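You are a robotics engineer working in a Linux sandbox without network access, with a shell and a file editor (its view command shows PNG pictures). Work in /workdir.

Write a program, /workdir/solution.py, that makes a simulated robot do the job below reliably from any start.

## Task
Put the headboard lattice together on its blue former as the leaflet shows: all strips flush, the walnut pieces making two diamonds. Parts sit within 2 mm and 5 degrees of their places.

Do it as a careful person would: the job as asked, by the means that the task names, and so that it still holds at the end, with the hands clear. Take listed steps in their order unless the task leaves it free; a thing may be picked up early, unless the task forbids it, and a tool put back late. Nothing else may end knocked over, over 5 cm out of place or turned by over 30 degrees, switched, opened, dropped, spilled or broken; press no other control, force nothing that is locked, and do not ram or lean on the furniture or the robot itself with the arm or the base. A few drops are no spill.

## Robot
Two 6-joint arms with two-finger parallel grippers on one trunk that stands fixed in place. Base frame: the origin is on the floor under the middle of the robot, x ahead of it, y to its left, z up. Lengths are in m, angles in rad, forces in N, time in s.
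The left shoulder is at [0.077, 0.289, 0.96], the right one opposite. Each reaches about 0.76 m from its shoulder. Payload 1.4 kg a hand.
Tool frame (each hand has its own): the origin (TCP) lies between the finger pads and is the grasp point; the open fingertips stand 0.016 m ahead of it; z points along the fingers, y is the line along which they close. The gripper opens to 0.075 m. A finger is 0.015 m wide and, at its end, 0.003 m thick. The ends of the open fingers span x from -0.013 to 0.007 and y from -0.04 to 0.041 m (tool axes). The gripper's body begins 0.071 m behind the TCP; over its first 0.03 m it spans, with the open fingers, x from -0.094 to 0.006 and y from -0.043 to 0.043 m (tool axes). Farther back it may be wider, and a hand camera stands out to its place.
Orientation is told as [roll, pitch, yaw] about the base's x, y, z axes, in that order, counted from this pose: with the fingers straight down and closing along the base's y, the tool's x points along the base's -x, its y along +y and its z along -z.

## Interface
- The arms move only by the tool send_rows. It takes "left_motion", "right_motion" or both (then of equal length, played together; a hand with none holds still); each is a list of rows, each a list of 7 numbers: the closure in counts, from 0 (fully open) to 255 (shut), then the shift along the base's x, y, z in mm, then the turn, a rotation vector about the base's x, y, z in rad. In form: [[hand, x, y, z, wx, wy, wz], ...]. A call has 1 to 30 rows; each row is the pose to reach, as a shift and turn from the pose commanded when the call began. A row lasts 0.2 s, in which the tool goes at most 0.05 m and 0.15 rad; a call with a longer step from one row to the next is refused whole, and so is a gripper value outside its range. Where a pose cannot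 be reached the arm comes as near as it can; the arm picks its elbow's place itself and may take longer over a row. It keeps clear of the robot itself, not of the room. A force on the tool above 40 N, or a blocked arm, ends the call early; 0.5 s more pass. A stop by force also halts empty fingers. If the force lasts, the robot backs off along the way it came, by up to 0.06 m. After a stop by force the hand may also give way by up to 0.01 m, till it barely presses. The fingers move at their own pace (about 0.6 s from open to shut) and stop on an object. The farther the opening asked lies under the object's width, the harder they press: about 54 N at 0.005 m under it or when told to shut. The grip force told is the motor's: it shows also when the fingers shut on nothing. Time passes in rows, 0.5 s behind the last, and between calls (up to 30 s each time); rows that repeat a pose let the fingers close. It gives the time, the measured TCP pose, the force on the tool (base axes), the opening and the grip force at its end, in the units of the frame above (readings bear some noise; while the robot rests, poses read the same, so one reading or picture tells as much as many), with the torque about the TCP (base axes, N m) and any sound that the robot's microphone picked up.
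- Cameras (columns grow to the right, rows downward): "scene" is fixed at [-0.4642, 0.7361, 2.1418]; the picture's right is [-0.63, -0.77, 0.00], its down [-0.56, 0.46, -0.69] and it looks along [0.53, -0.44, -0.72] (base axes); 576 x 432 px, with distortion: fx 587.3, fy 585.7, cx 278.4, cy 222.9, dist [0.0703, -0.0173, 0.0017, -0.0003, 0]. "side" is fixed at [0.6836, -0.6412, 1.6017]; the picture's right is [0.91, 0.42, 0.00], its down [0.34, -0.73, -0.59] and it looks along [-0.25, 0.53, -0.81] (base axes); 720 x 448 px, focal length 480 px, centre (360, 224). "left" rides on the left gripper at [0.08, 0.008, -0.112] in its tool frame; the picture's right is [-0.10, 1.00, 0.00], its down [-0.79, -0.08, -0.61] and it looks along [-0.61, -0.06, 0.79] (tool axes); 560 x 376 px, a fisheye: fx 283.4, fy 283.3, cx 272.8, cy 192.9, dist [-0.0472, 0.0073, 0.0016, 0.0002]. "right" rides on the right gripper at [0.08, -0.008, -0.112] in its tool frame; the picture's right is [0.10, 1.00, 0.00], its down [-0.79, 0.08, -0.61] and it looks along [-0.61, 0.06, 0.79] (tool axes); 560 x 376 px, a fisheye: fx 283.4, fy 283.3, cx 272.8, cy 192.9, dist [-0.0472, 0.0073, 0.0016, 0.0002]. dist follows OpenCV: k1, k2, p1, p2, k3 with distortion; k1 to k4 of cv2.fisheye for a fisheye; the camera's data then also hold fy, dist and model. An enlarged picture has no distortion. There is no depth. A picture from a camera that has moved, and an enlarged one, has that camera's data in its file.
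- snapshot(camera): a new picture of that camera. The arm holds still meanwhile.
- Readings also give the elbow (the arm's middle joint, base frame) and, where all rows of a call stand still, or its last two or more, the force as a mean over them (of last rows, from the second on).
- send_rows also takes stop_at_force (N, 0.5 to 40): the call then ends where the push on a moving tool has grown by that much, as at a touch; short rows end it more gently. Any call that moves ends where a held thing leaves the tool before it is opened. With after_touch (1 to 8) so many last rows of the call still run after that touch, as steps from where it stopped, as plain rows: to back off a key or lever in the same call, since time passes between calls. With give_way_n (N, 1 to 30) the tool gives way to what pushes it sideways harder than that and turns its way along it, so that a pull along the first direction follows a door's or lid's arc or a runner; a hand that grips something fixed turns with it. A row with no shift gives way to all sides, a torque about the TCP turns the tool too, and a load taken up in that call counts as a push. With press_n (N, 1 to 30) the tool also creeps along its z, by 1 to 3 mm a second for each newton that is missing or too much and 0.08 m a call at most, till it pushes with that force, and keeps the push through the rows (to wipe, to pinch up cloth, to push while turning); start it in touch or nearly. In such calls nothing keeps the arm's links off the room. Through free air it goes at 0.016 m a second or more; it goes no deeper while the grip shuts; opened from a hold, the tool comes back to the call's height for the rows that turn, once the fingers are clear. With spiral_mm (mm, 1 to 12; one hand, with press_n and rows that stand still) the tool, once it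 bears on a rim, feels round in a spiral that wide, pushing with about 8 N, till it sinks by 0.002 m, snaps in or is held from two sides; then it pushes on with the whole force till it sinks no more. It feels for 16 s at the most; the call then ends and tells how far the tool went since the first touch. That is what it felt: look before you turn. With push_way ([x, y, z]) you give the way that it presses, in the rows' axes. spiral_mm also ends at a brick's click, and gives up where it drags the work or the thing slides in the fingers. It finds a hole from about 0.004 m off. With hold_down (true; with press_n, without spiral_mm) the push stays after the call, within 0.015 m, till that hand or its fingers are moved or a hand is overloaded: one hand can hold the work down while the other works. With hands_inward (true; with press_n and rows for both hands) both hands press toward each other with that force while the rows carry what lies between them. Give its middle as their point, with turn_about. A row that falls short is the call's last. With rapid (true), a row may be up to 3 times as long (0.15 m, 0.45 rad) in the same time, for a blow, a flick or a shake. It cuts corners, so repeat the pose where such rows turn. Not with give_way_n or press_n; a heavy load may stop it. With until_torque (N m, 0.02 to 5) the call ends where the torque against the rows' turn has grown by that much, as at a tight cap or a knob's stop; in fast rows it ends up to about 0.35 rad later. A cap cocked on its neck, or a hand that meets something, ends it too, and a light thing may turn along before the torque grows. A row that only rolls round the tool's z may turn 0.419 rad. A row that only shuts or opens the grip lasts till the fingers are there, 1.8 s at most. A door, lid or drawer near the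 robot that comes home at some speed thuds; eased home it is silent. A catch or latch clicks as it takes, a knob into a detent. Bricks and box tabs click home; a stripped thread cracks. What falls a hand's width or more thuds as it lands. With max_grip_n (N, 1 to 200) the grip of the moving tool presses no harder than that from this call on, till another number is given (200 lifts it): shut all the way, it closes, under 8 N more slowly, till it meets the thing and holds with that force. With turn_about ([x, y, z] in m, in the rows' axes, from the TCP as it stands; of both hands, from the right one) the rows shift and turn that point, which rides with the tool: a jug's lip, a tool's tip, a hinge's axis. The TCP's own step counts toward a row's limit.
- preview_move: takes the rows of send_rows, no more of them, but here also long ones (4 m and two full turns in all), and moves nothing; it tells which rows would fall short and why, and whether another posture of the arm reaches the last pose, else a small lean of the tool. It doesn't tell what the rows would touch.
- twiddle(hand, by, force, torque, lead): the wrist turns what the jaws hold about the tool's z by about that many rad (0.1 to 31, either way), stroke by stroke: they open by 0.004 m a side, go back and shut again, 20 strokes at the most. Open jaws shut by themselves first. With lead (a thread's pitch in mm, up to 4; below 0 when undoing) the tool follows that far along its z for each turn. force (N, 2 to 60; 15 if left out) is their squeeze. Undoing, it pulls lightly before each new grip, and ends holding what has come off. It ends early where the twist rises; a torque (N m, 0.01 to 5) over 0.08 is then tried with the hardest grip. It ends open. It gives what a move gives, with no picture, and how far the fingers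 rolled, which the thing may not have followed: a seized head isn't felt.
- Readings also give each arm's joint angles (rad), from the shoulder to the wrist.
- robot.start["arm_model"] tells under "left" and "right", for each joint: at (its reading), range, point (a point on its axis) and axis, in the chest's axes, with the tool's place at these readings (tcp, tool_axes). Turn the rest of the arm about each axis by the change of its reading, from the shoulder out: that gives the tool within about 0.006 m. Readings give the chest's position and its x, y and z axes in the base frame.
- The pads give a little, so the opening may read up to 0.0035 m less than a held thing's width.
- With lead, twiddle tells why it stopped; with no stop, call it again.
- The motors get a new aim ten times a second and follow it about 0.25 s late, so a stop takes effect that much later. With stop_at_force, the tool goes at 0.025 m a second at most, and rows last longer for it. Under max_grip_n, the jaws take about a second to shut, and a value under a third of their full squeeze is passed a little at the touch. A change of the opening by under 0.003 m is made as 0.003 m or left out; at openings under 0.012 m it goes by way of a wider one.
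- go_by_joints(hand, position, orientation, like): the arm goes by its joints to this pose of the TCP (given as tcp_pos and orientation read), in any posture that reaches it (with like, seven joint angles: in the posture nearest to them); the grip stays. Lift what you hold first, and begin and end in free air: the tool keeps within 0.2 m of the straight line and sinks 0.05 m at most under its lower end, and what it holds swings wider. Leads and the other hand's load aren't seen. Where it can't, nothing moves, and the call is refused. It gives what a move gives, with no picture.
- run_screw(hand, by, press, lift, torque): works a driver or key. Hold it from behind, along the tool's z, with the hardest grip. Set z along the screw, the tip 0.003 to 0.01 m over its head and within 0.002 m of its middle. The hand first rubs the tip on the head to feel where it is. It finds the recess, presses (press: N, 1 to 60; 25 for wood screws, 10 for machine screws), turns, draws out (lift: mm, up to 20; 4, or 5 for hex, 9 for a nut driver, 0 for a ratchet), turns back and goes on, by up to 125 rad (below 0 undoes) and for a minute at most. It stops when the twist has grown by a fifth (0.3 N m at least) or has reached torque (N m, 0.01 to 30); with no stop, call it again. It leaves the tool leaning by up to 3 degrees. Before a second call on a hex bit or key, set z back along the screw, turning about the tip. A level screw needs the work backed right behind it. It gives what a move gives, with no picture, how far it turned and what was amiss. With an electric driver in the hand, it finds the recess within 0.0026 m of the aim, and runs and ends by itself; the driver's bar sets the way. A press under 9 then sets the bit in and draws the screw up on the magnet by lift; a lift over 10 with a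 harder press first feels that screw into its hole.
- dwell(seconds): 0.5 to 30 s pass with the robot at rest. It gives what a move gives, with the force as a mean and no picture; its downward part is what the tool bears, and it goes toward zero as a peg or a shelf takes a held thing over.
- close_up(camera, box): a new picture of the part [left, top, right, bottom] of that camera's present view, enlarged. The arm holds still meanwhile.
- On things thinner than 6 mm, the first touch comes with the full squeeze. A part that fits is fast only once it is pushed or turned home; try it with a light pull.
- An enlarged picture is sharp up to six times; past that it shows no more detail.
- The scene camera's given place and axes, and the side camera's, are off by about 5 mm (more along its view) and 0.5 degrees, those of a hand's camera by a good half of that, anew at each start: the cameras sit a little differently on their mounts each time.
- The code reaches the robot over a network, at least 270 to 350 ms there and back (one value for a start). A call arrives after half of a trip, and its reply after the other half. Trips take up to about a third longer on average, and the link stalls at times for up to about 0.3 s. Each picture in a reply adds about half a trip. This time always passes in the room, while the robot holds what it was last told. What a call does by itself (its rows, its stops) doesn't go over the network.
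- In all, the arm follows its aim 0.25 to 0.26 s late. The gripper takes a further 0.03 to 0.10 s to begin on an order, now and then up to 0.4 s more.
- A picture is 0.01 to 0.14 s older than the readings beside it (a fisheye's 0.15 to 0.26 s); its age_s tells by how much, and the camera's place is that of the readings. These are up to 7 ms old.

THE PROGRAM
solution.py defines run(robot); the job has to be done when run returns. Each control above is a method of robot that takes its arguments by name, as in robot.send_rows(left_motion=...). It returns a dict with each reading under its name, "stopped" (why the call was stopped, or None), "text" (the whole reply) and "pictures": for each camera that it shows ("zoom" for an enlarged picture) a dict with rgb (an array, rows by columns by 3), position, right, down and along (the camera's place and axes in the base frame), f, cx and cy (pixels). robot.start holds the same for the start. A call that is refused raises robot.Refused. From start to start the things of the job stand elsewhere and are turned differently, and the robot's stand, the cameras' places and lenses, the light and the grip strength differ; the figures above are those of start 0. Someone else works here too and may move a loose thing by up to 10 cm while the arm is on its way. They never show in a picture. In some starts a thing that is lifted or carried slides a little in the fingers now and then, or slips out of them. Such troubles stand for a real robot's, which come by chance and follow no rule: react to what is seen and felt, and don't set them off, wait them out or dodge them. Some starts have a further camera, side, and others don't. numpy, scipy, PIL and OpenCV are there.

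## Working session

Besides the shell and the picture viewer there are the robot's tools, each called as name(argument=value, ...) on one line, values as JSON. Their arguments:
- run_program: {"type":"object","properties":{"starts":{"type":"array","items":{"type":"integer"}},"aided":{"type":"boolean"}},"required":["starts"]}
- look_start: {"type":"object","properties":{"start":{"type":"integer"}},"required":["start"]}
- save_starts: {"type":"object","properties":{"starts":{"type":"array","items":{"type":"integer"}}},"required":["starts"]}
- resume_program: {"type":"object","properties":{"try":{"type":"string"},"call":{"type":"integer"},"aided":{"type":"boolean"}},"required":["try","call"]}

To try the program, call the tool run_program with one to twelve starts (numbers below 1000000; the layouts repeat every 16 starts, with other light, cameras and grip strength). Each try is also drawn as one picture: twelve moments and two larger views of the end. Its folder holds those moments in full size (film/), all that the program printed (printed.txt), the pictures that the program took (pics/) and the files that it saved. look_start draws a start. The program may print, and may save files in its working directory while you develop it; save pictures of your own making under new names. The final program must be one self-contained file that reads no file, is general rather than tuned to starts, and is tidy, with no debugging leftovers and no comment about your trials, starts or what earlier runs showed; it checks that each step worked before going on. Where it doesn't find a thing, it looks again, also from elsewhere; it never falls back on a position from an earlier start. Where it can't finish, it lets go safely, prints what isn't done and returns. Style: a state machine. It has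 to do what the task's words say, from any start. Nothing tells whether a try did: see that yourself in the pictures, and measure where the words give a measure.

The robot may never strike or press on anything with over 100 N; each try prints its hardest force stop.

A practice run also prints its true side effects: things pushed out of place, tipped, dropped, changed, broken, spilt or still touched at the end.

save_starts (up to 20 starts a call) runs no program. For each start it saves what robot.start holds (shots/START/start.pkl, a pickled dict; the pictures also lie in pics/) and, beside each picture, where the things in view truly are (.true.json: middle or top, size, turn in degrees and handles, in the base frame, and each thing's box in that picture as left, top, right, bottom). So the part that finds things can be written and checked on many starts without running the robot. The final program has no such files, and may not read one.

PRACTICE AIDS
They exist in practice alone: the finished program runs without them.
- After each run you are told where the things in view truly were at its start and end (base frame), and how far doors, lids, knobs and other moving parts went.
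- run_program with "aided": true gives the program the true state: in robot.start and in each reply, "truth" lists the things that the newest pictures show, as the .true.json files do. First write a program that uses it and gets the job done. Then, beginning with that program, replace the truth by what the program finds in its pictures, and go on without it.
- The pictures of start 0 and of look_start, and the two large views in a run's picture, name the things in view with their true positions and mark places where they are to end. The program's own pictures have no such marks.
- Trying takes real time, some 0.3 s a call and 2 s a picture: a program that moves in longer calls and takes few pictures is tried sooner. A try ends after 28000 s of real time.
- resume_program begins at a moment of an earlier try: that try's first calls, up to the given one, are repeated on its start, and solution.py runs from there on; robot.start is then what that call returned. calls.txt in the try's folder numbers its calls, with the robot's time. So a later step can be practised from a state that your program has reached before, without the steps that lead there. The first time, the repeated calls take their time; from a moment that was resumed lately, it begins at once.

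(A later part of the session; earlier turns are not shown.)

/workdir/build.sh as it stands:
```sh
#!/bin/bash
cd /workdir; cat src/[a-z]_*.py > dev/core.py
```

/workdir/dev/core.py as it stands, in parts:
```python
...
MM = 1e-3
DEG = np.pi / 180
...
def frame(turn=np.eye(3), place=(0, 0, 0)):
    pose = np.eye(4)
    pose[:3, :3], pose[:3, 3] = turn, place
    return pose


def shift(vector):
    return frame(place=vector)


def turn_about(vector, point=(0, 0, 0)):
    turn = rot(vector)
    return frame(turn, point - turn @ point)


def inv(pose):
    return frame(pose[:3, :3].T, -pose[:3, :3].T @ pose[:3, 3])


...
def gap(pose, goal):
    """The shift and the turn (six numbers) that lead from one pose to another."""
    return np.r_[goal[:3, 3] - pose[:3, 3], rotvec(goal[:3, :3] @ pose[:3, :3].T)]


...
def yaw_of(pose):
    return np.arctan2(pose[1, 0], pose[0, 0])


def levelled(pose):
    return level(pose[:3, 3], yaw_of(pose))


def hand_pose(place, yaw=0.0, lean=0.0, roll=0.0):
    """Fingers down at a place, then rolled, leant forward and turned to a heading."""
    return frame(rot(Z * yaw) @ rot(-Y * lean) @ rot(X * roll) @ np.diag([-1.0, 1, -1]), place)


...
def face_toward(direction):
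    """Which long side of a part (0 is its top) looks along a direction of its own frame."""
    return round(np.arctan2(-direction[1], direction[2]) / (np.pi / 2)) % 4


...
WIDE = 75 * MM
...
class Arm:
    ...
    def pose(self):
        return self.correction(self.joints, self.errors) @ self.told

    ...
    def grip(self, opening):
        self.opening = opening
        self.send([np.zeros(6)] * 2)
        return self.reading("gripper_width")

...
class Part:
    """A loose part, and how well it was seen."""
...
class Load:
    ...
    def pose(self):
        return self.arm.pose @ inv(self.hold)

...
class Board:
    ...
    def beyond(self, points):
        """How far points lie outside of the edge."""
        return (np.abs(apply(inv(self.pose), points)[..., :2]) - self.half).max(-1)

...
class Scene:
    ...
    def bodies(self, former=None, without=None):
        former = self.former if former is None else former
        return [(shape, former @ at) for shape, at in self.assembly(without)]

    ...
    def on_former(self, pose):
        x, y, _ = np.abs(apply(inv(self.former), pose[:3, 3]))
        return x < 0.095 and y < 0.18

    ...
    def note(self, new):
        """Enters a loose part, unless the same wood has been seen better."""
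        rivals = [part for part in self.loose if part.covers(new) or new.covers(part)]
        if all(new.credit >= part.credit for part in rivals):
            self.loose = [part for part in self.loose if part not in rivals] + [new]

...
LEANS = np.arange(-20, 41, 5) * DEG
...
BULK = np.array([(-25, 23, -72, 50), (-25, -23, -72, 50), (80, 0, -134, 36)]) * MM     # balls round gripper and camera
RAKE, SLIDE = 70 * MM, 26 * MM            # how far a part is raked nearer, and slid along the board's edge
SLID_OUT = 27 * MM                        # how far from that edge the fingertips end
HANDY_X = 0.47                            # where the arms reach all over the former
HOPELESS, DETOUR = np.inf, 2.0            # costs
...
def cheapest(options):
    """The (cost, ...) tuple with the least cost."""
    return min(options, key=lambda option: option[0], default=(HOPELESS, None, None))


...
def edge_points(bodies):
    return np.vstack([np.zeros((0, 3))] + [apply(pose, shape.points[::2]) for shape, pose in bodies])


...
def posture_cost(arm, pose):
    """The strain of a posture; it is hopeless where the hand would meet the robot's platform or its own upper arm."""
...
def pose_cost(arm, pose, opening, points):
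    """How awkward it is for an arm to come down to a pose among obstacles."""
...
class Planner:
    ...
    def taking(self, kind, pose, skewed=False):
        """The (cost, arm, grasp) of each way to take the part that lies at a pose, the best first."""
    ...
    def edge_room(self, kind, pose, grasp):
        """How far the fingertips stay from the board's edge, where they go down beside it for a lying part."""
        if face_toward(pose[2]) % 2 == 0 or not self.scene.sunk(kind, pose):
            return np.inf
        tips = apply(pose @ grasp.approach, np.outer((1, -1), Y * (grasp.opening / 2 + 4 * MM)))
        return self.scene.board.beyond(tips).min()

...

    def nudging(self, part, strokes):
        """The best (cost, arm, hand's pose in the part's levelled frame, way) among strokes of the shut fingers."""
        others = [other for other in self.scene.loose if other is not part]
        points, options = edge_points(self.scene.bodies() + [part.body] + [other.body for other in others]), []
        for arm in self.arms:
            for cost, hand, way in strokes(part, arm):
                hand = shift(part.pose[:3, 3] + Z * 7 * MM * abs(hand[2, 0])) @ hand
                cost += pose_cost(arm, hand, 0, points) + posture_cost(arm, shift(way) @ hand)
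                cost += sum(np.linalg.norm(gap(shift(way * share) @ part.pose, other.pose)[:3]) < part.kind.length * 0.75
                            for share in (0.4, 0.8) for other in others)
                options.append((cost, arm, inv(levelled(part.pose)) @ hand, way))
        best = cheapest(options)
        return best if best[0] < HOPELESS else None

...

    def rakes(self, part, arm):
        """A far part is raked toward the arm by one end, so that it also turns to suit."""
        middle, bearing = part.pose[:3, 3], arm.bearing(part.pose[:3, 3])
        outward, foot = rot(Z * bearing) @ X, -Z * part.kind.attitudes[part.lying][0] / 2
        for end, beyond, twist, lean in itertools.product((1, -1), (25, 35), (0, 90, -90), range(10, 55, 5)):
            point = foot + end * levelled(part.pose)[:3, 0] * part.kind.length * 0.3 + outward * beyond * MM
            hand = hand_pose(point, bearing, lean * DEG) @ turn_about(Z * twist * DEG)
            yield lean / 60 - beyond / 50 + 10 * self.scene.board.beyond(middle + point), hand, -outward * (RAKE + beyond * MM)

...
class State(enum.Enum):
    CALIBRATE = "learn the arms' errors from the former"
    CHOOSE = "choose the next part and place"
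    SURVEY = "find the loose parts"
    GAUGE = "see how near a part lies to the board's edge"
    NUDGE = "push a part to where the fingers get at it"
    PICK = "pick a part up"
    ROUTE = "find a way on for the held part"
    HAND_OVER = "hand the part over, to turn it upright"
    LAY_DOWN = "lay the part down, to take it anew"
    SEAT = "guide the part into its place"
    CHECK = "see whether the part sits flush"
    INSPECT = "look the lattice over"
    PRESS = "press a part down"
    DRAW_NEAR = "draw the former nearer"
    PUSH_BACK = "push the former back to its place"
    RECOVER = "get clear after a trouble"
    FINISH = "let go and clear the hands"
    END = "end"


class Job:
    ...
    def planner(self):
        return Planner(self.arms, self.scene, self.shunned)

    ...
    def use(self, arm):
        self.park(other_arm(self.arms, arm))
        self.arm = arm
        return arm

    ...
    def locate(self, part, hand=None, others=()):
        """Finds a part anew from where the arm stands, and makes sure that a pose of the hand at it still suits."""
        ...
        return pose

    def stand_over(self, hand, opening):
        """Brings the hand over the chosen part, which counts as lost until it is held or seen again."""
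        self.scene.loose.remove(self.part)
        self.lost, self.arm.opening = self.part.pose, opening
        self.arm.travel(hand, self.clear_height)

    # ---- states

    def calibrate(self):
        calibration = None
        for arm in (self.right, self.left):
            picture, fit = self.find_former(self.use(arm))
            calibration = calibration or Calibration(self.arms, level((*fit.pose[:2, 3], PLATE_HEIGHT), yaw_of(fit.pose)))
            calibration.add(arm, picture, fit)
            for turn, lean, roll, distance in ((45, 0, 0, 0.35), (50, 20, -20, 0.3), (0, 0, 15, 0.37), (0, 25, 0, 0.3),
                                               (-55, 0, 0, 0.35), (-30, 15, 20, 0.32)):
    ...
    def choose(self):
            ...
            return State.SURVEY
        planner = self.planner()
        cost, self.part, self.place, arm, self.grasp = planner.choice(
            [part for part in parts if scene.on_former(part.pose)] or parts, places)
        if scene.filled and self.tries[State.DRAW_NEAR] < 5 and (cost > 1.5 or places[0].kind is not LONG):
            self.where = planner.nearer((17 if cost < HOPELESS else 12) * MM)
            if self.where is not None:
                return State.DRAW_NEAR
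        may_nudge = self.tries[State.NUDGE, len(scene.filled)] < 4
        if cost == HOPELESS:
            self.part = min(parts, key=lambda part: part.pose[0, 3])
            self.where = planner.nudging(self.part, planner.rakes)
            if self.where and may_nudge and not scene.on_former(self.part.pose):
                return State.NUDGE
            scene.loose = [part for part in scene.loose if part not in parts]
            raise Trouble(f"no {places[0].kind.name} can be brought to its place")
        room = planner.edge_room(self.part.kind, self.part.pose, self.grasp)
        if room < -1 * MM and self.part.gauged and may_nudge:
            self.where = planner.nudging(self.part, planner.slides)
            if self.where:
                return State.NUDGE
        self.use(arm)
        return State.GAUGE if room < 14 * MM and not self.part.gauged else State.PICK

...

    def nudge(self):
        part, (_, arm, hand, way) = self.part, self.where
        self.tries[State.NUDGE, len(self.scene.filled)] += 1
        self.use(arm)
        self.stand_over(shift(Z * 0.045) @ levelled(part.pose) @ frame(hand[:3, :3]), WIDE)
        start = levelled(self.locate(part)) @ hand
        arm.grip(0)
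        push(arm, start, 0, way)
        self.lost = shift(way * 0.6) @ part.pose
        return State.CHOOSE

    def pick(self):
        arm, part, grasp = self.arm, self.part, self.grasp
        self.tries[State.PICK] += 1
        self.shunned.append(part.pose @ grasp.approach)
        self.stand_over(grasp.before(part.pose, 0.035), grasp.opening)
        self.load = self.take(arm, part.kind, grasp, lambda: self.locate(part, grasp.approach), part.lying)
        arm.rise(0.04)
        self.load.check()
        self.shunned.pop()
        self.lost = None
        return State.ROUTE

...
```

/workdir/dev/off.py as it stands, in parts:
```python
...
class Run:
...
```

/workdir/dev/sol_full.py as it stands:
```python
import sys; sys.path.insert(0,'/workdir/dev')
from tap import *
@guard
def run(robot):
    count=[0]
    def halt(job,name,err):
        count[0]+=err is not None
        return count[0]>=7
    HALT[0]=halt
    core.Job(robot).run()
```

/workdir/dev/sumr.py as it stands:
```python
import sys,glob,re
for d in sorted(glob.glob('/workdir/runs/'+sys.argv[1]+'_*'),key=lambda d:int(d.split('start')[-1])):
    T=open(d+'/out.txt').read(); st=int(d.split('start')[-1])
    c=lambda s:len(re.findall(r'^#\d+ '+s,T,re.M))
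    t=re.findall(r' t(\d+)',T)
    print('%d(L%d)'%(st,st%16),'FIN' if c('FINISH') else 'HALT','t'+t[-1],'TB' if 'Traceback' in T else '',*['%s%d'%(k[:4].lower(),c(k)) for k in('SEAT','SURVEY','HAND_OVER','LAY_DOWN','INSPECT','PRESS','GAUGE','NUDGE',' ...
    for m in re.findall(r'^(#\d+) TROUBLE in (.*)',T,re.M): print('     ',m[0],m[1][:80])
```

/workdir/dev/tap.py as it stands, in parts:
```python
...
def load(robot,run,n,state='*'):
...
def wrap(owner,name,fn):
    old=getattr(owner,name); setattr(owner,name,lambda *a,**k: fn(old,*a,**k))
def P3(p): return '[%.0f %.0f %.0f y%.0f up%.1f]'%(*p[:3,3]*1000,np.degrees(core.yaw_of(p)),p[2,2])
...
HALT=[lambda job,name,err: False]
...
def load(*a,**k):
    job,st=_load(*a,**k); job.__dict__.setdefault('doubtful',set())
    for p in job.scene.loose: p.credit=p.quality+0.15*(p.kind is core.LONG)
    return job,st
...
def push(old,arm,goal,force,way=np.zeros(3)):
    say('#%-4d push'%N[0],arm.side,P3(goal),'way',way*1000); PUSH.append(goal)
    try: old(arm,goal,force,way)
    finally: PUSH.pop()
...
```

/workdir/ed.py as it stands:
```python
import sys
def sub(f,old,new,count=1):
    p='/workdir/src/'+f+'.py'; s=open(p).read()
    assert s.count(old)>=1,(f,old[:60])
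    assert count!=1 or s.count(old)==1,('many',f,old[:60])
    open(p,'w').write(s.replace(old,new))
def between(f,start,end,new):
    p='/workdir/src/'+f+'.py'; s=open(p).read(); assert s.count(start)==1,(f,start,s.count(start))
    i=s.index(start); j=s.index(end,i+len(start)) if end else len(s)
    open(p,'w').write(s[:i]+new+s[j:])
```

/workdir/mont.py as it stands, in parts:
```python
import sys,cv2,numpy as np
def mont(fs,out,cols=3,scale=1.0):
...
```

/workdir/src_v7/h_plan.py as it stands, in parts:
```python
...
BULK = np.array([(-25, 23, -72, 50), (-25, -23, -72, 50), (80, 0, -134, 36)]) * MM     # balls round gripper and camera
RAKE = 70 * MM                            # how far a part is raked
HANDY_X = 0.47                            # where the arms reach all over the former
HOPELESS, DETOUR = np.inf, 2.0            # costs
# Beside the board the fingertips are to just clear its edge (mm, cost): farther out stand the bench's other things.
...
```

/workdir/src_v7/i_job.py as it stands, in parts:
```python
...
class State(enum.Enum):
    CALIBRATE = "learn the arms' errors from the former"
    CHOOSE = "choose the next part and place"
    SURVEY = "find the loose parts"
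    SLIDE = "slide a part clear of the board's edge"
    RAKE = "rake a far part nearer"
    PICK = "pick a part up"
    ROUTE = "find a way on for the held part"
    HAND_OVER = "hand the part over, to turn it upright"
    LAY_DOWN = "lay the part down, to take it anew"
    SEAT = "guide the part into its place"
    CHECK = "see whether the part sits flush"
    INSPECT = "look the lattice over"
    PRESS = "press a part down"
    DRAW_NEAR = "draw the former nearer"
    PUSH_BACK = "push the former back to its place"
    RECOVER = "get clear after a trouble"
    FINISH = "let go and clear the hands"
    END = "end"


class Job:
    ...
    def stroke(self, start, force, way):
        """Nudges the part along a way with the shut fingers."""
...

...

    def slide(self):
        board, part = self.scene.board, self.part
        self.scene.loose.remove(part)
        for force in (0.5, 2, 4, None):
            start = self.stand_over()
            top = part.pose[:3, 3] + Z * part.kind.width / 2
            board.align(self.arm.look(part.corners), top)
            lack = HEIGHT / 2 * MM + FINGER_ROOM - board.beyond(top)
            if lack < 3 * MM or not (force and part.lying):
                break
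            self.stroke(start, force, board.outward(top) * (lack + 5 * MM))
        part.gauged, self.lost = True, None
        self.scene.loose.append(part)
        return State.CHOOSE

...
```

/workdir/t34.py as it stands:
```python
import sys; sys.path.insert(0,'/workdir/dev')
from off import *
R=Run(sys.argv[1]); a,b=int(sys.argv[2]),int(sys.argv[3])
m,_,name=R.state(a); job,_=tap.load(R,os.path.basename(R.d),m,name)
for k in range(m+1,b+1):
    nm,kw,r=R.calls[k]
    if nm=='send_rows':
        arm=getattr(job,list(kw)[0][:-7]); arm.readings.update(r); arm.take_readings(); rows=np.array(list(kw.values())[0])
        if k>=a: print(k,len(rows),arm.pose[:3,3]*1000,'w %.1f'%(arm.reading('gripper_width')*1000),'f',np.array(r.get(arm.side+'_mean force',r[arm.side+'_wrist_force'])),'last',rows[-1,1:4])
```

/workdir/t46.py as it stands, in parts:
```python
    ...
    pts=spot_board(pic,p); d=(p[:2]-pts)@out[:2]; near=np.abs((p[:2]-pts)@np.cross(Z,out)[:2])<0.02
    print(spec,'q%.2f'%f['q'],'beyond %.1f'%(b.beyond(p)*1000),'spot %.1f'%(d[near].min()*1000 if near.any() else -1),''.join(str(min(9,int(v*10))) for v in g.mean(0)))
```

View /workdir/v/a.png

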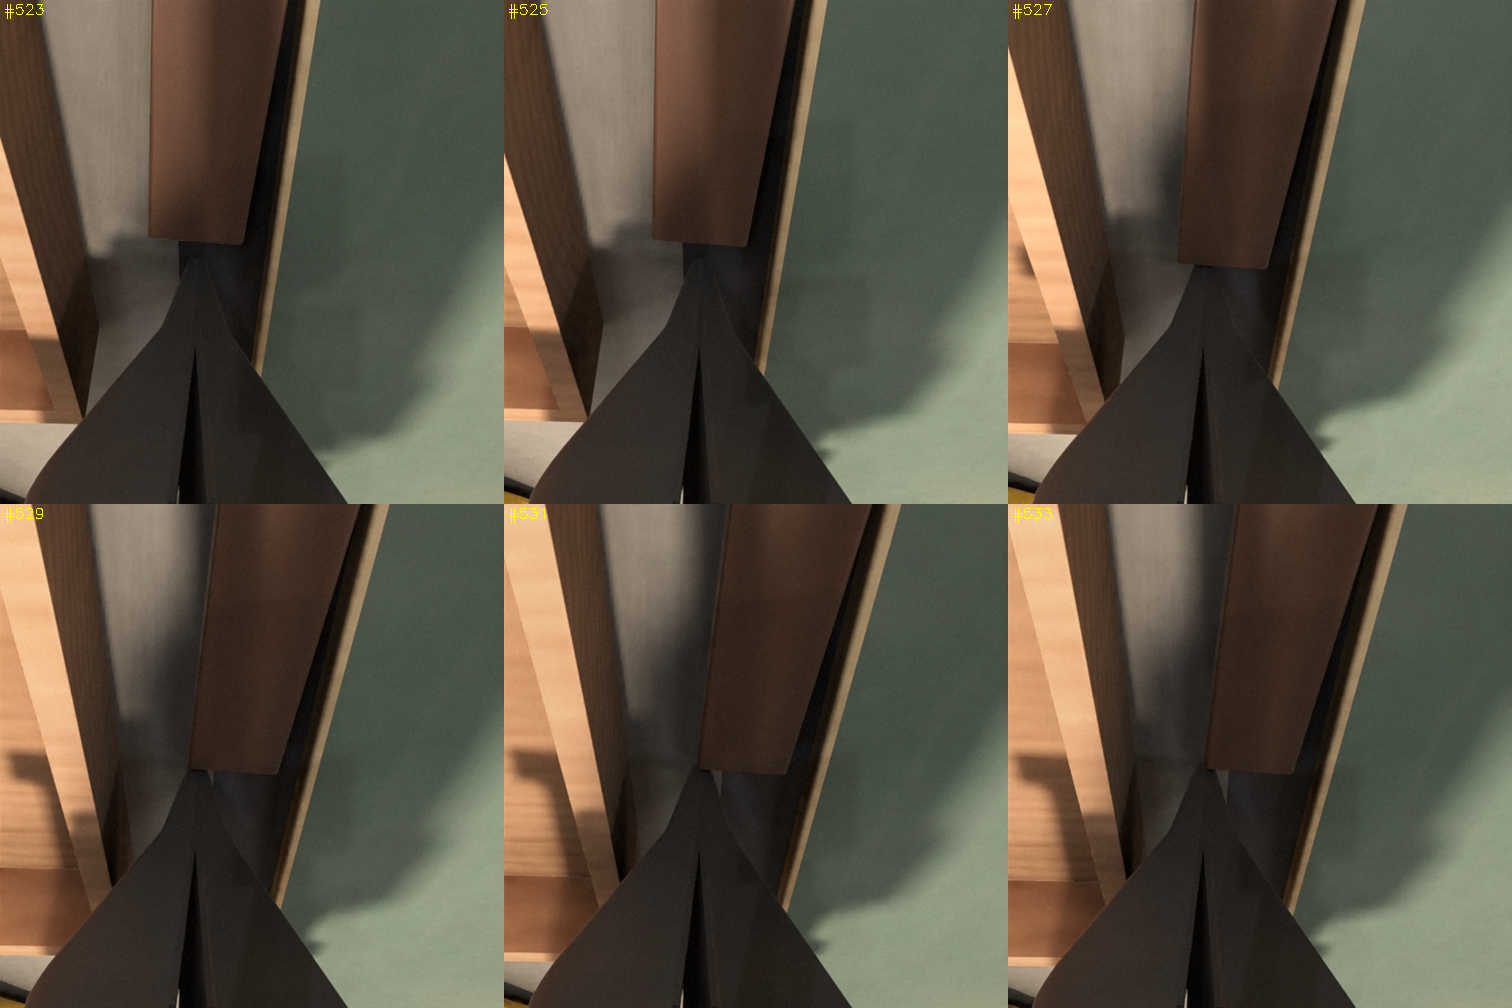

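```bash
cd /workdir && sed -n 100,112p src/a_geom.py && cat > /tmp/e.py <<'EOF'
from ed import *
between('h_plan','    def nudging(self','    def rakes(self','''    def nudging(self, part, strokes, opening):
        """The best (cost, arm, hand's pose in the part's levelled frame, way) among strokes of the fingers."""
        others = [other for other in self.scene.loose if other is not part]
        points, options = edge_points(self.scene.bodies() + [part.body] + [other.body for other in others]), []
        for arm in self.arms:
            for cost, hand, way in strokes(part, arm):
                hand = shift(part.pose[:3, 3] + Z * 7 * MM * abs(hand[2, 0])) @ hand
                cost += pose_cost(arm, hand, opening, points) + posture_cost(arm, shift(way) @ hand)
                cost += sum(np.linalg.norm(gap(shift(way * share) @ part.pose, other.pose)[:3]) < part.kind.length * 0.75
                            for share in (0.4, 0.8) for other in others)
                options.append((cost, arm, inv(levelled(part.pose)) @ hand, way))
        best = cheapest(options)
        return best if best[0] < HOPELESS else None

    def slides(self, part, _):
        """A part that lies close beside the board is pushed by one end, along the edge and away from it.

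        Only a finger's pad grips well enough to take that end aside, so the open hand tilts the other finger clear.
        """
        board, middle = self.scene.board, part.pose[:3, 3]
        outward, foot = board.outward(middle), -Z * part.kind.width / 2
        if board.beyond(part.corners).min() > -4 * MM:
            for end, heading, lean in itertools.product((1, -1), (-90, 90), LEANS):
                along = end * levelled(part.pose)[:3, 0]
                point = -along * (part.kind.length / 2 + 9 * MM)
                aside = max(0, 15 * MM - board.beyond(middle) - point @ outward)
                hand = (shift(foot + point + outward * aside) @ turn_about(np.cross(along, Z) * 12 * DEG)
                        @ hand_pose(along * WIDE / 2, yaw_of(part.pose) + heading * DEG, lean))
                yield abs(lean) + 50 * aside + (hand[:3, 0] @ outward < 0), hand, along * SLIDE[0] + outward * SLIDE[1]

''')
sub('h_plan','''RAKE, SLIDE = 70 * MM, 26 * MM            # how far a part is raked nearer, and slid along the board's edge
SLID_OUT = 27 * MM                        # how far from that edge the fingertips end
''','''RAKE = 70 * MM                            # how far a part is raked
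SLIDE = 34 * MM, 15 * MM                  # how far the finger that slides a part goes along the board's edge and away from it
''')
sub('i_job','''    NUDGE = "push a part to where the fingers get at it"
''','''    SLIDE = "slide a part clear of the board's edge"
    RAKE = "rake a far part nearer"
''')
sub('i_job','''    # ---- states
''','''    def stroke(self, opening):
        """Pushes the chosen part along as planned, and tells about where it is then."""
        part, (_, arm, hand, way) = self.part, self.where
        self.tries["strokes", len(self.scene.filled)] += 1
        self.use(arm)
        self.stand_over(shift(Z * 0.045) @ levelled(part.pose) @ frame(hand[:3, :3]), WIDE)
        start = levelled(self.locate(part)) @ hand
        arm.grip(opening)
        push(arm, start, 0, way)
        return shift(way * 0.6) @ part.pose

    # ---- states
''')
between('i_job','    def nudge(self','    def pick(self','''    def slide(self):
        self.scene.note(Part(self.part.kind, self.stroke(WIDE)))
        self.lost = None
        return State.CHOOSE

    def rake(self):
        self.lost = self.stroke(0)
        return State.CHOOSE

''')
sub('i_job','may_nudge = self.tries[State.NUDGE, len(scene.filled)] < 4','may_nudge = self.tries["strokes", len(scene.filled)] < 4')
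sub('i_job','''planner.rakes)
            if self.where and may_nudge and not scene.on_former(self.part.pose):
                return State.NUDGE''','''planner.rakes, 0)
            if self.where and may_nudge and not scene.on_former(self.part.pose):
                return State.RAKE''')
sub('i_job','''planner.slides)
            if self.where:
                return State.NUDGE''','''planner.slides, WIDE)
            if self.where:
                return State.SLIDE''')
EOF
PYTHONPATH=. python /tmp/e.py && ./build.sh && sed -i "s/'NUDGE'/'SLIDE','RAKE'/" dev/sumr.py && cat > dev/sol_exp.py <<'EOF'
import sys; sys.path.insert(0,'/workdir/dev')
from tap import *
import tap
@guard
def run(robot):
    start=os.getcwd().split('_')[-1]
    RUN,CALL,STATE,END=[l.split() for l in open('/workdir/dev/resume.txt') if l.split()[0].endswith('_'+start)][0]
    job,state=load(robot,RUN,int(CALL),STATE); count=[0]
    def aplay(old,arm,path):
        old(arm,path)
        if tap.PUSH: arm.robot.close_up(camera=arm.side,box=[120,20,440,300])
    wrap(core.Arm,'play',aplay)
    def halt(job,name,err):
        count[0]+=err is not None
        return count[0]>=2 or name==END
    HALT[0]=halt
    job.run(state)
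EOF
cp dev/sol_exp.py solution.py
cat > t45.py <<'EOF'
import sys; sys.path.insert(0,'dev')
from off import *
import tap,core,glob
from core import *
for spec in sys.argv[1:]:
    r,n=spec.rsplit(':',1); R=Run(r)
    job,st=tap.load(R,r.replace(':','_start'),int(n),'choose')
    pl=job.planner(); sc=job.scene
    for part in sc.loose:
        if face_toward(part.pose[2])%2:
            ways=pl.taking(part.kind,part.pose)
            print(spec,tap.P3(part.pose),'beyond %.1f'%(sc.board.beyond(part.pose[:3,3])*1000),'room',[round(pl.edge_room(part.kind,part.pose,g)*1000,1) for c,a,g in ways[:3]])
            w=pl.nudging(part,pl.slides,WIDE); print('   ',w and (round(w[0],2),w[1].side,w[2][:3,3]*1000,w[2][:3,0],w[2][:3,2],w[3]*1000))
EOF
python t45.py 042:49:509 042:61:427 042:56:429 042:57:426
```

```text
def levelled(pose):
    return level(pose[:3, 3], yaw_of(pose))


def hand_pose(place, yaw=0.0, lean=0.0, roll=0.0):
    """Fingers down at a place, then rolled, leant forward and turned to a heading."""
    return frame(rot(Z * yaw) @ rot(-Y * lean) @ rot(X * roll) @ np.diag([-1.0, 1, -1]), place)


END_FOR_END = (np.eye(4), level((0, 0, 0), np.pi))


042:49:509 [501 -367 738 y-1 up0.0] beyond 16.7 room [np.float64(-0.9), np.float64(-0.9), np.float64(-0.9)]
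    (np.float64(0.01), 'right', array([-14.3,  -0.1,   3.8]), array([-0., -1., -0.]), array([ 0.2, -0. , -1. ]), array([ 34.2, -15.7,   0. ]))
042:61:427 [673 -452 741 y73 up0.0] beyond -5.8 room []
    (np.float64(3.31), 'right', array([15.9, -4.8,  8.2]), array([-0.1,  0.8, -0.6]), array([-0.2, -0.6, -0.7]), array([  4.9, -32.3,   0. ]))
042:61:427 [514 -468 742 y1 up-0.0] beyond 4.9 room [np.float64(-12.5), np.float64(-12.5), np.float64(-12.5)]
    None
042:56:429 [433 -375 741 y-14 up0.0] beyond 14.4 room [np.float64(-0.4), np.float64(-0.4), np.float64(-0.5)]
    None
042:57:426 [452 -471 733 y-3 up0.0] beyond 14.5 room [np.float64(-0.9), np.float64(-0.9), np.float64(-0.9)]
    (np.float64(0.42), 'right', array([14.3,  0. ,  6.1]), array([ 0.1, -0.9,  0.3]), array([-0.2, -0.3, -0.9]), array([-33.6, -13. ,  -0. ]))
```

resume_program(try="042_start49", call=509)

```text
start 49: the program ran to its end; ended at 1304 s after 40 calls; force stops 0; side effects: la brace4 is still touched; picture: runs/048_start49/film.png
truly, at the start (base frame, m): long lattice strip middle [0.4, 0.0, 0.749], turned -90.0 degrees; long lattice strip middle [0.441, 0.0, 0.749], turned -90.0 degrees; long lattice strip middle [0.482, 0.0, 0.749], turned -90.0 degrees; short lattice strip middle [0.55, 0.216, 0.749], turned -90.0 degrees; short lattice strip middle [0.55, 0.256, 0.749], turned -90.0 degrees; short lattice strip middle [0.55, 0.296, 0.749], turned -90.0 degrees; short lattice strip middle [0.55, 0.336, 0.749], turned -90.0 degrees; short lattice strip middle [0.55, 0.376, 0.749], turned -90.0 degrees; walnut diagonal middle [0.427, -0.294, 0.749], turned -89.0 degrees; walnut diagonal middle [0.616, -0.344, 0.749], turned 9.0 degrees; walnut diagonal middle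 [0.49, -0.296, 0.749], turned 0.0 degrees; walnut diagonal middle [0.384, -0.258, 0.749], turned -83.0 degrees; walnut diagonal middle [0.497, -0.373, 0.734], turned -4.0 degrees; walnut diagonal middle [0.448, -0.199, 0.749], turned -9.0 degrees; walnut diagonal middle [0.689, -0.225, 0.749], turned 171.0 degrees; walnut diagonal middle [0.695, -0.296, 0.749], turned 6.0 degrees
truly, at the end (base frame, m): long lattice strip middle [0.54, 0.012, 0.774], turned -89.0 degrees; long lattice strip middle [0.4, 0.01, 0.774], turned -89.0 degrees; long lattice strip middle [0.47, 0.011, 0.774], turned -89.0 degrees; short lattice strip middle [0.469, 0.081, 0.774], turned -89.0 degrees; short lattice strip middle [0.47, 0.011, 0.774], turned -89.0 degrees; short lattice strip middle [0.471, -0.059, 0.774], turned -89.0 degrees; short lattice strip middle [0.472, -0.129, 0.774], turned -89.0 degrees; short lattice strip middle [0.468, 0.151, 0.774], turned -89.0 degrees; walnut diagonal middle [0.435, -0.025, 0.774], turned 46.0 degrees; walnut diagonal middle [0.433, 0.115, 0.774], turned 46.0 degrees; walnut diagonal middle [0.436, -0.095, 0.774], turned -44.0 degrees; walnut diagonal middle [0.506, -0.094, 0.774], turned 46.0 degrees; walnut diagonal middle [0.521, -0.38, 0.753], turned -1.0 degrees; walnut diagonal middle [0.434, 0.046, 0.774], turned -44.0 degrees; walnut diagonal middle [0.505, -0.024, 0.774], turned 135.0 degrees; walnut diagonal middle [0.504, 0.047, 0.774], turned 46.0 degrees
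```

```bash
cd /workdir && d=$(ls -d runs/* | tail -1); echo $d; cat $d/out.txt | cut -c1-170
```

```text
runs/048_start49
#510 GAUGE right t1223
#512  part  q 0.72 -1.1 -1.1 0.9 | 0.1 1.8 -2.5 
#513  edge  15.7 -> 11.3
#513 SLIDE right t1227
#515  part  q 0.75 2.2 9.3 1.4 | 0.0 -0.5 -0.1 
#516  push right [487 -371 734 y-93 up-1.0] way [ 34.2 -16.8   0. ]
#520    push [ 1.  -0.3  3.4]
#522    push [ 1.7 -1.8  1.4]
#524    push [ 2.6 -2.8 -0.5]
#526    push [16.1 -8.1 -0.8]
#528    push [ 24.4 -11.5  -1.5]
#530    push [ 31.2 -14.2  -1.4]
#532    push [ 32.2 -14.7  -1.3]
#534    push [ 33.2 -13.8  -1.7]
#536 GAUGE right t1271
#538  part  q 0.77 4.2 0.5 4.2 | -0.7 -1.3 -1.6 
#539  edge  16.5 -> 18.6
#539 CHOOSE 5.9s walnut piece [527 -371 730 y-1 up-0.0] along 9 dir [ 0.2  1.  -0. ]
#539 PICK right t1282
#541  part  q 0.70 0.5 -0.8 0.8 | 0.6 -0.8 0.1 
#543  part  q 0.76 -0.0 0.3 0.1 | -0.1 -0.0 0.3 
#547  took  w 18.8 1.1 0.0 -0.2 | 0.0 0.2 0.0
```

```bash
cd /workdir && python dev/show.py 048:49 4 0.68 0 - 515 521 523 525 527 531 538 543; python t34.py 048:49 515 536 | cut -c1-150
```

```text
516 2 [ 499.3 -363.9  783.4] w 75.2 f [0.1 0.  0.5] last [0. 0. 0.]
517 7 [ 487.9 -371.2  755.3] w 75.2 f [-0.5  0.2  0.5] last [-11.9  -7.  -29.7]
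518 7 [ 488.4 -371.9  737.8] w 75.2 f [ 0.6 -0.3  1. ] last [ -0.3  -0.1 -17.4]
519 4 [ 488.5 -371.5  737.5] w 75.2 f [-2.5  0.6  5.4] last [ 0.  0. -7.]
520 2 [ 488.5 -371.5  737.5] w 75.2 f [-2.   0.6  5.8] last [ 0.  0. -0.]
522 9 [ 489.2 -372.9  735.5] w 75.2 f [-4.5  2.3  7.2] last [13.7 -6.  -0.4]
524 9 [ 490.1 -374.   733.6] w 75.2 f [-5.2  4.   9. ] last [13.9 -5.6 -0.4]
526 9 [ 503.5 -379.3  733.3] w 75.2 f [-5.4  3.5  8.3] last [14.  -5.4 -0.4]
528 8 [ 511.9 -382.7  732.6] w 75.2 f [-6.   4.2  8.4] last [11.1 -4.7 -0.3]
530 5 [ 518.7 -385.4  732.7] w 75.2 f [-5.8  4.2  8.6] last [ 6.  -2.9 -0.2]
532 3 [ 519.7 -385.9  732.8] w 75.2 f [-5.   4.8  8.8] last [ 1.8 -1.5 -0. ]
534 11 [ 520.7 -385.   732.3] w 75.2 f [-6.5  1.1  5.2] last [-27.1  13.   -3.6]
536 7 [ 517.8 -383.5  760.1] w 75.2 f [ 0.3 -0.5 -0.8] last [-0.2  0.  45.3]
```

View /workdir/v/a.png

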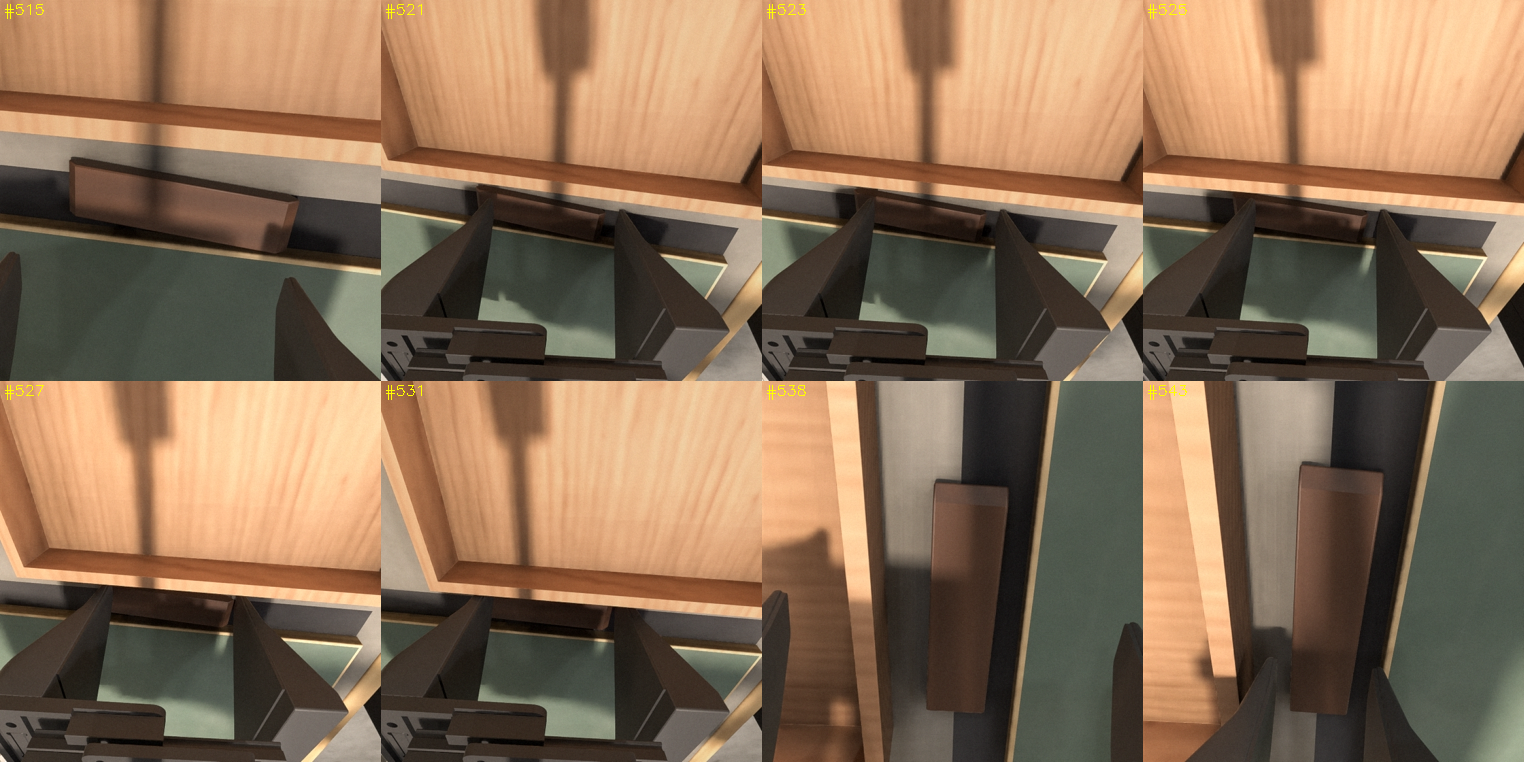

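```bash
cd /workdir && cat > /tmp/e.py <<'EOF'
from ed import *
sub('h_plan','max(0, 15 * MM - board','max(0, 17.5 * MM - board')
sub('h_plan','SLIDE = 34 * MM, 15 * MM ','SLIDE = 34 * MM, 13 * MM ')
EOF
PYTHONPATH=. python /tmp/e.py && ./build.sh
```

```text
(no output)
```

resume_program(try="042_start61", call=427)

```text
start 61: the program ran to its end; ended at 1121 s after 43 calls; force stops 0; side effects: la brace3 is still touched; picture: runs/049_start61/film.png
truly, at the start (base frame, m): long lattice strip middle [0.359, -0.309, 0.749], turned 89.0 degrees; long lattice strip middle [0.391, -0.1, 0.749], turned -90.0 degrees; long lattice strip middle [0.432, -0.1, 0.749], turned -90.0 degrees; short lattice strip middle [0.5, 0.116, 0.749], turned -90.0 degrees; short lattice strip middle [0.5, 0.156, 0.749], turned -90.0 degrees; short lattice strip middle [0.5, 0.196, 0.749], turned -90.0 degrees; short lattice strip middle [0.53, 0.241, 0.749], turned -88.0 degrees; short lattice strip middle [0.5, 0.276, 0.749], turned -90.0 degrees; walnut diagonal middle [0.44, -0.316, 0.749], turned 0.0 degrees; walnut diagonal middle [0.506, -0.348, 0.749], turned -169.0 degrees; walnut diagonal middle [0.43, -0.419, 0.749], turned -174.0 degrees; walnut diagonal middle [0.51, -0.472, 0.734], turned 2.0 degrees; walnut diagonal middle [0.584, -0.375, 0.749], turned -78.0 degrees; walnut diagonal middle [0.653, -0.351, 0.749], turned 136.0 degrees; walnut diagonal middle [0.66, -0.46, 0.743], turned 81.0 degrees; walnut diagonal middle [0.56, -0.436, 0.749], turned 0.0 degrees
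truly, at the end (base frame, m): long lattice strip middle [0.565, -0.1, 0.774], turned 90.0 degrees; long lattice strip middle [0.425, -0.099, 0.774], turned -90.0 degrees; long lattice strip middle [0.495, -0.099, 0.774], turned -90.0 degrees; short lattice strip middle [0.495, -0.169, 0.774], turned -90.0 degrees; short lattice strip middle [0.495, -0.24, 0.774], turned -90.0 degrees; short lattice strip middle [0.495, -0.029, 0.774], turned -90.0 degrees; short lattice strip middle [0.495, -0.1, 0.774], turned -90.0 degrees; short lattice strip middle [0.496, 0.041, 0.774], turned -90.0 degrees; walnut diagonal middle [0.459, -0.135, 0.774], turned 45.0 degrees; walnut diagonal middle [0.46, -0.064, 0.774], turned -46.0 degrees; walnut diagonal middle [0.46, 0.006, 0.774], turned -135.0 degrees; walnut diagonal middle [0.525, -0.473, 0.755], turned 4.0 degrees; walnut diagonal middle [0.529, -0.204, 0.774], turned 46.0 degrees; walnut diagonal middle [0.529, -0.065, 0.774], turned -135.0 degrees; walnut diagonal middle [0.66, -0.464, 0.742], turned 81.0 degrees; walnut diagonal middle [0.459, -0.204, 0.774], turned -46.0 degrees
```

```bash
cd /workdir && d=$(ls -d runs/* | tail -1); echo $d; cat $d/out.txt | cut -c1-170
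```

```text
runs/049_start61
#427 GAUGE right t0
#429  part  q 0.76 3.7 3.6 -3.2 | -0.2 -1.8 0.3 
#430  edge  8.2 -> 10.5
#430 SLIDE right t1036
#432  part  q 0.73 2.7 5.0 1.7 | -1.1 -0.3 -0.5 
#433  push right [506 -476 739 y-91 up-0.9] way [ 34.1 -11.3   0. ]
#441    push [ 5.  -1.7  5. ]
#443    push [ 6.8 -3.6  2.9]
#445    push [ 8.1 -3.9  0.3]
#447    push [19.9 -7.9 -0.3]
#449    push [25.4 -9.3 -0.3]
#451    push [ 33.6 -12.    0. ]
#453    push [ 32.4 -11.9  -0.1]
#455 GAUGE right t1083
#458  part  q 0.68 4.1 -0.3 3.0 | 0.9 -1.7 -2.4 
#459  edge  12.6 -> 14.5
#459 CHOOSE 5.5s walnut piece [544 -473 733 y5 up-0.0] along -26 dir [ 0.3  0.9 -0. ]
#459 PICK right t1098
#461  part  q 0.82 -0.2 -0.4 0.1 | 0.1 0.0 0.1 
#464  part  q 0.76 -0.2 -0.3 0.4 | 0.1 -0.0 0.1 
#468  took  w 18.7 -1.2 0.0 0.5 | 0.0 -0.3 -0.0
```

```bash
cd /workdir && python dev/show.py 049:61 4 0.68 0 - 429 432 442 444 446 452 458 464; python t34.py 049:61 432 455 | cut -c1-150
```

```text
433 2 [ 517.8 -473.   781.9] w 74.8 f [-0.2 -0.3  0.3] last [0. 0. 0.]
434 6 [ 507.5 -475.7  758. ] w 74.8 f [-0.2  0.2 -0.4] last [-12.2  -2.4 -23.1]
435 2 [ 503.4 -475.3  754.4] w 74.8 f [ 1.   0.4 -0.9] last [-1.7 -0.   0.9]
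436 2 [ 504.9 -475.   756.5] w 74.8 f [ 0.4  0.4 -0.4] last [ 2.4 -0.4  4.3]
437 2 [ 505.9 -475.   757.8] w 74.8 f [ 2.8  0.2 -1.9] last [ 0.9 -0.6  2.2]
438 7 [ 508.3 -476.1  751.7] w 74.8 f [0. 0. 0.] last [ -0.2  -0.6 -15.1]
439 4 [ 508.5 -475.5  744. ] w 74.8 f [-0.7 -0.5 -0.3] last [-0.1  0.  -7. ]
440 4 [ 510.7 -477.3  743.5] w 74.8 f [-3.8  1.3  7.2] last [-0. -0. -7.]
441 2 [ 510.8 -477.3  743.9] w 74.8 f [-2.   1.4  4.9] last [0. 0. 0.]
443 9 [ 512.6 -479.2  741.7] w 74.8 f [-4.   2.6  5.2] last [14.  -5.5 -0.6]
445 9 [ 513.9 -479.6  739.1] w 75.0 f [-6.6  4.4  9.2] last [14.2 -4.9 -0.6]
447 9 [ 525.7 -483.6  738.6] w 75.0 f [-4.5  5.3  7.2] last [14.2 -4.9 -0.6]
449 6 [ 531.2 -485.   738.5] w 75.0 f [-3.4  4.6  8.9] last [ 8.4 -2.5 -0.3]
451 4 [ 539.4 -487.7  738.8] w 75.0 f [-6.4  5.2  8.6] last [ 5.2 -1.5 -0.2]
453 10 [ 538.2 -487.6  738.7] w 74.8 f [-1.1  2.1  4.2] last [-26.3   7.3  -3.3]
455 7 [ 532.9 -488.7  769.7] w 74.8 f [ 0.4  0.7 -0.6] last [ 0.3 -0.1 45.1]
```

View /workdir/v/a.png

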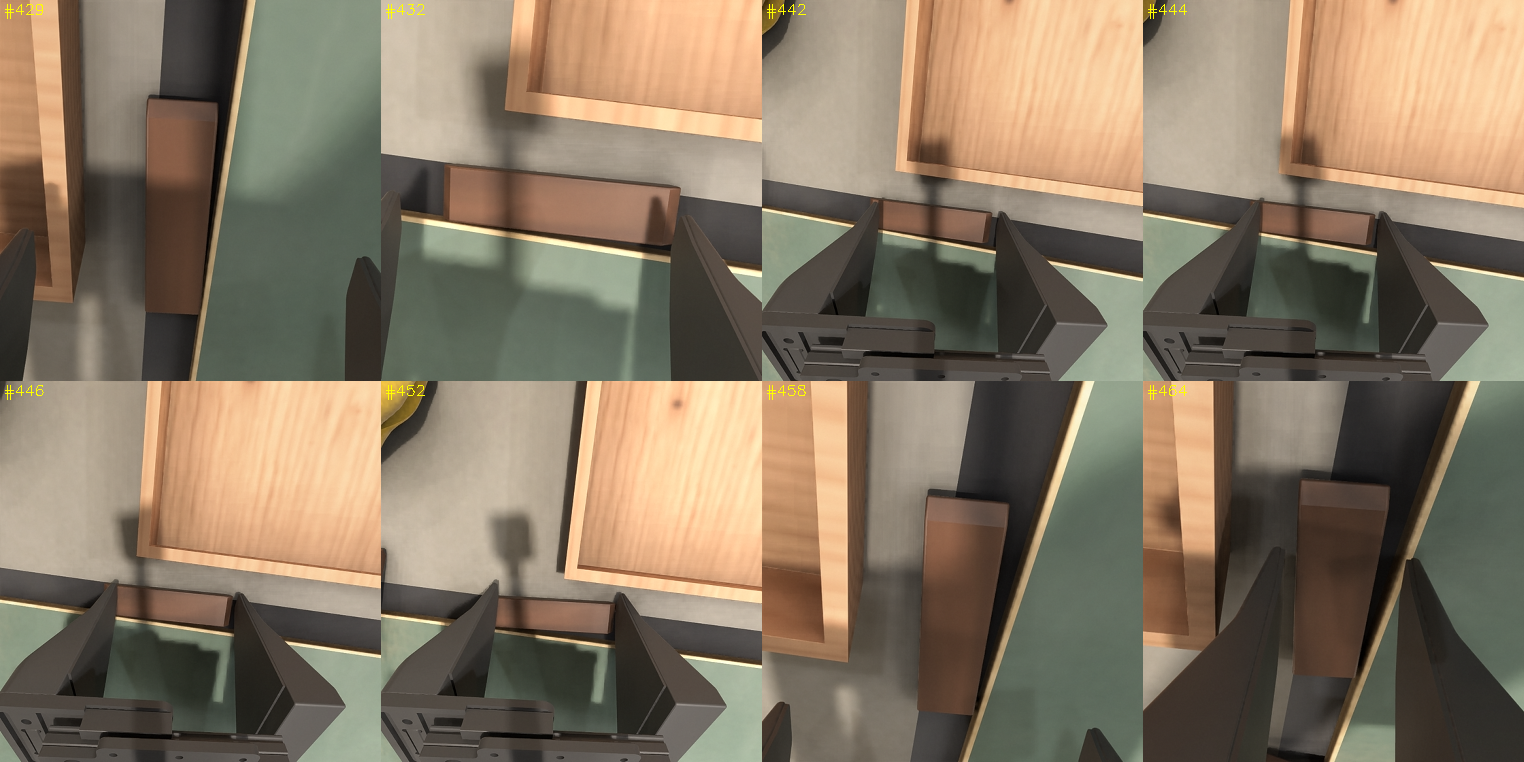

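```bash
cd /workdir && sed -i 's/SLIDE = 34 \* MM, 13 \* MM /SLIDE = 34 * MM, 14 * MM /' src/h_plan.py && ./build.sh && cp dev/sol_full.py solution.py
```

```text
(no output)
```

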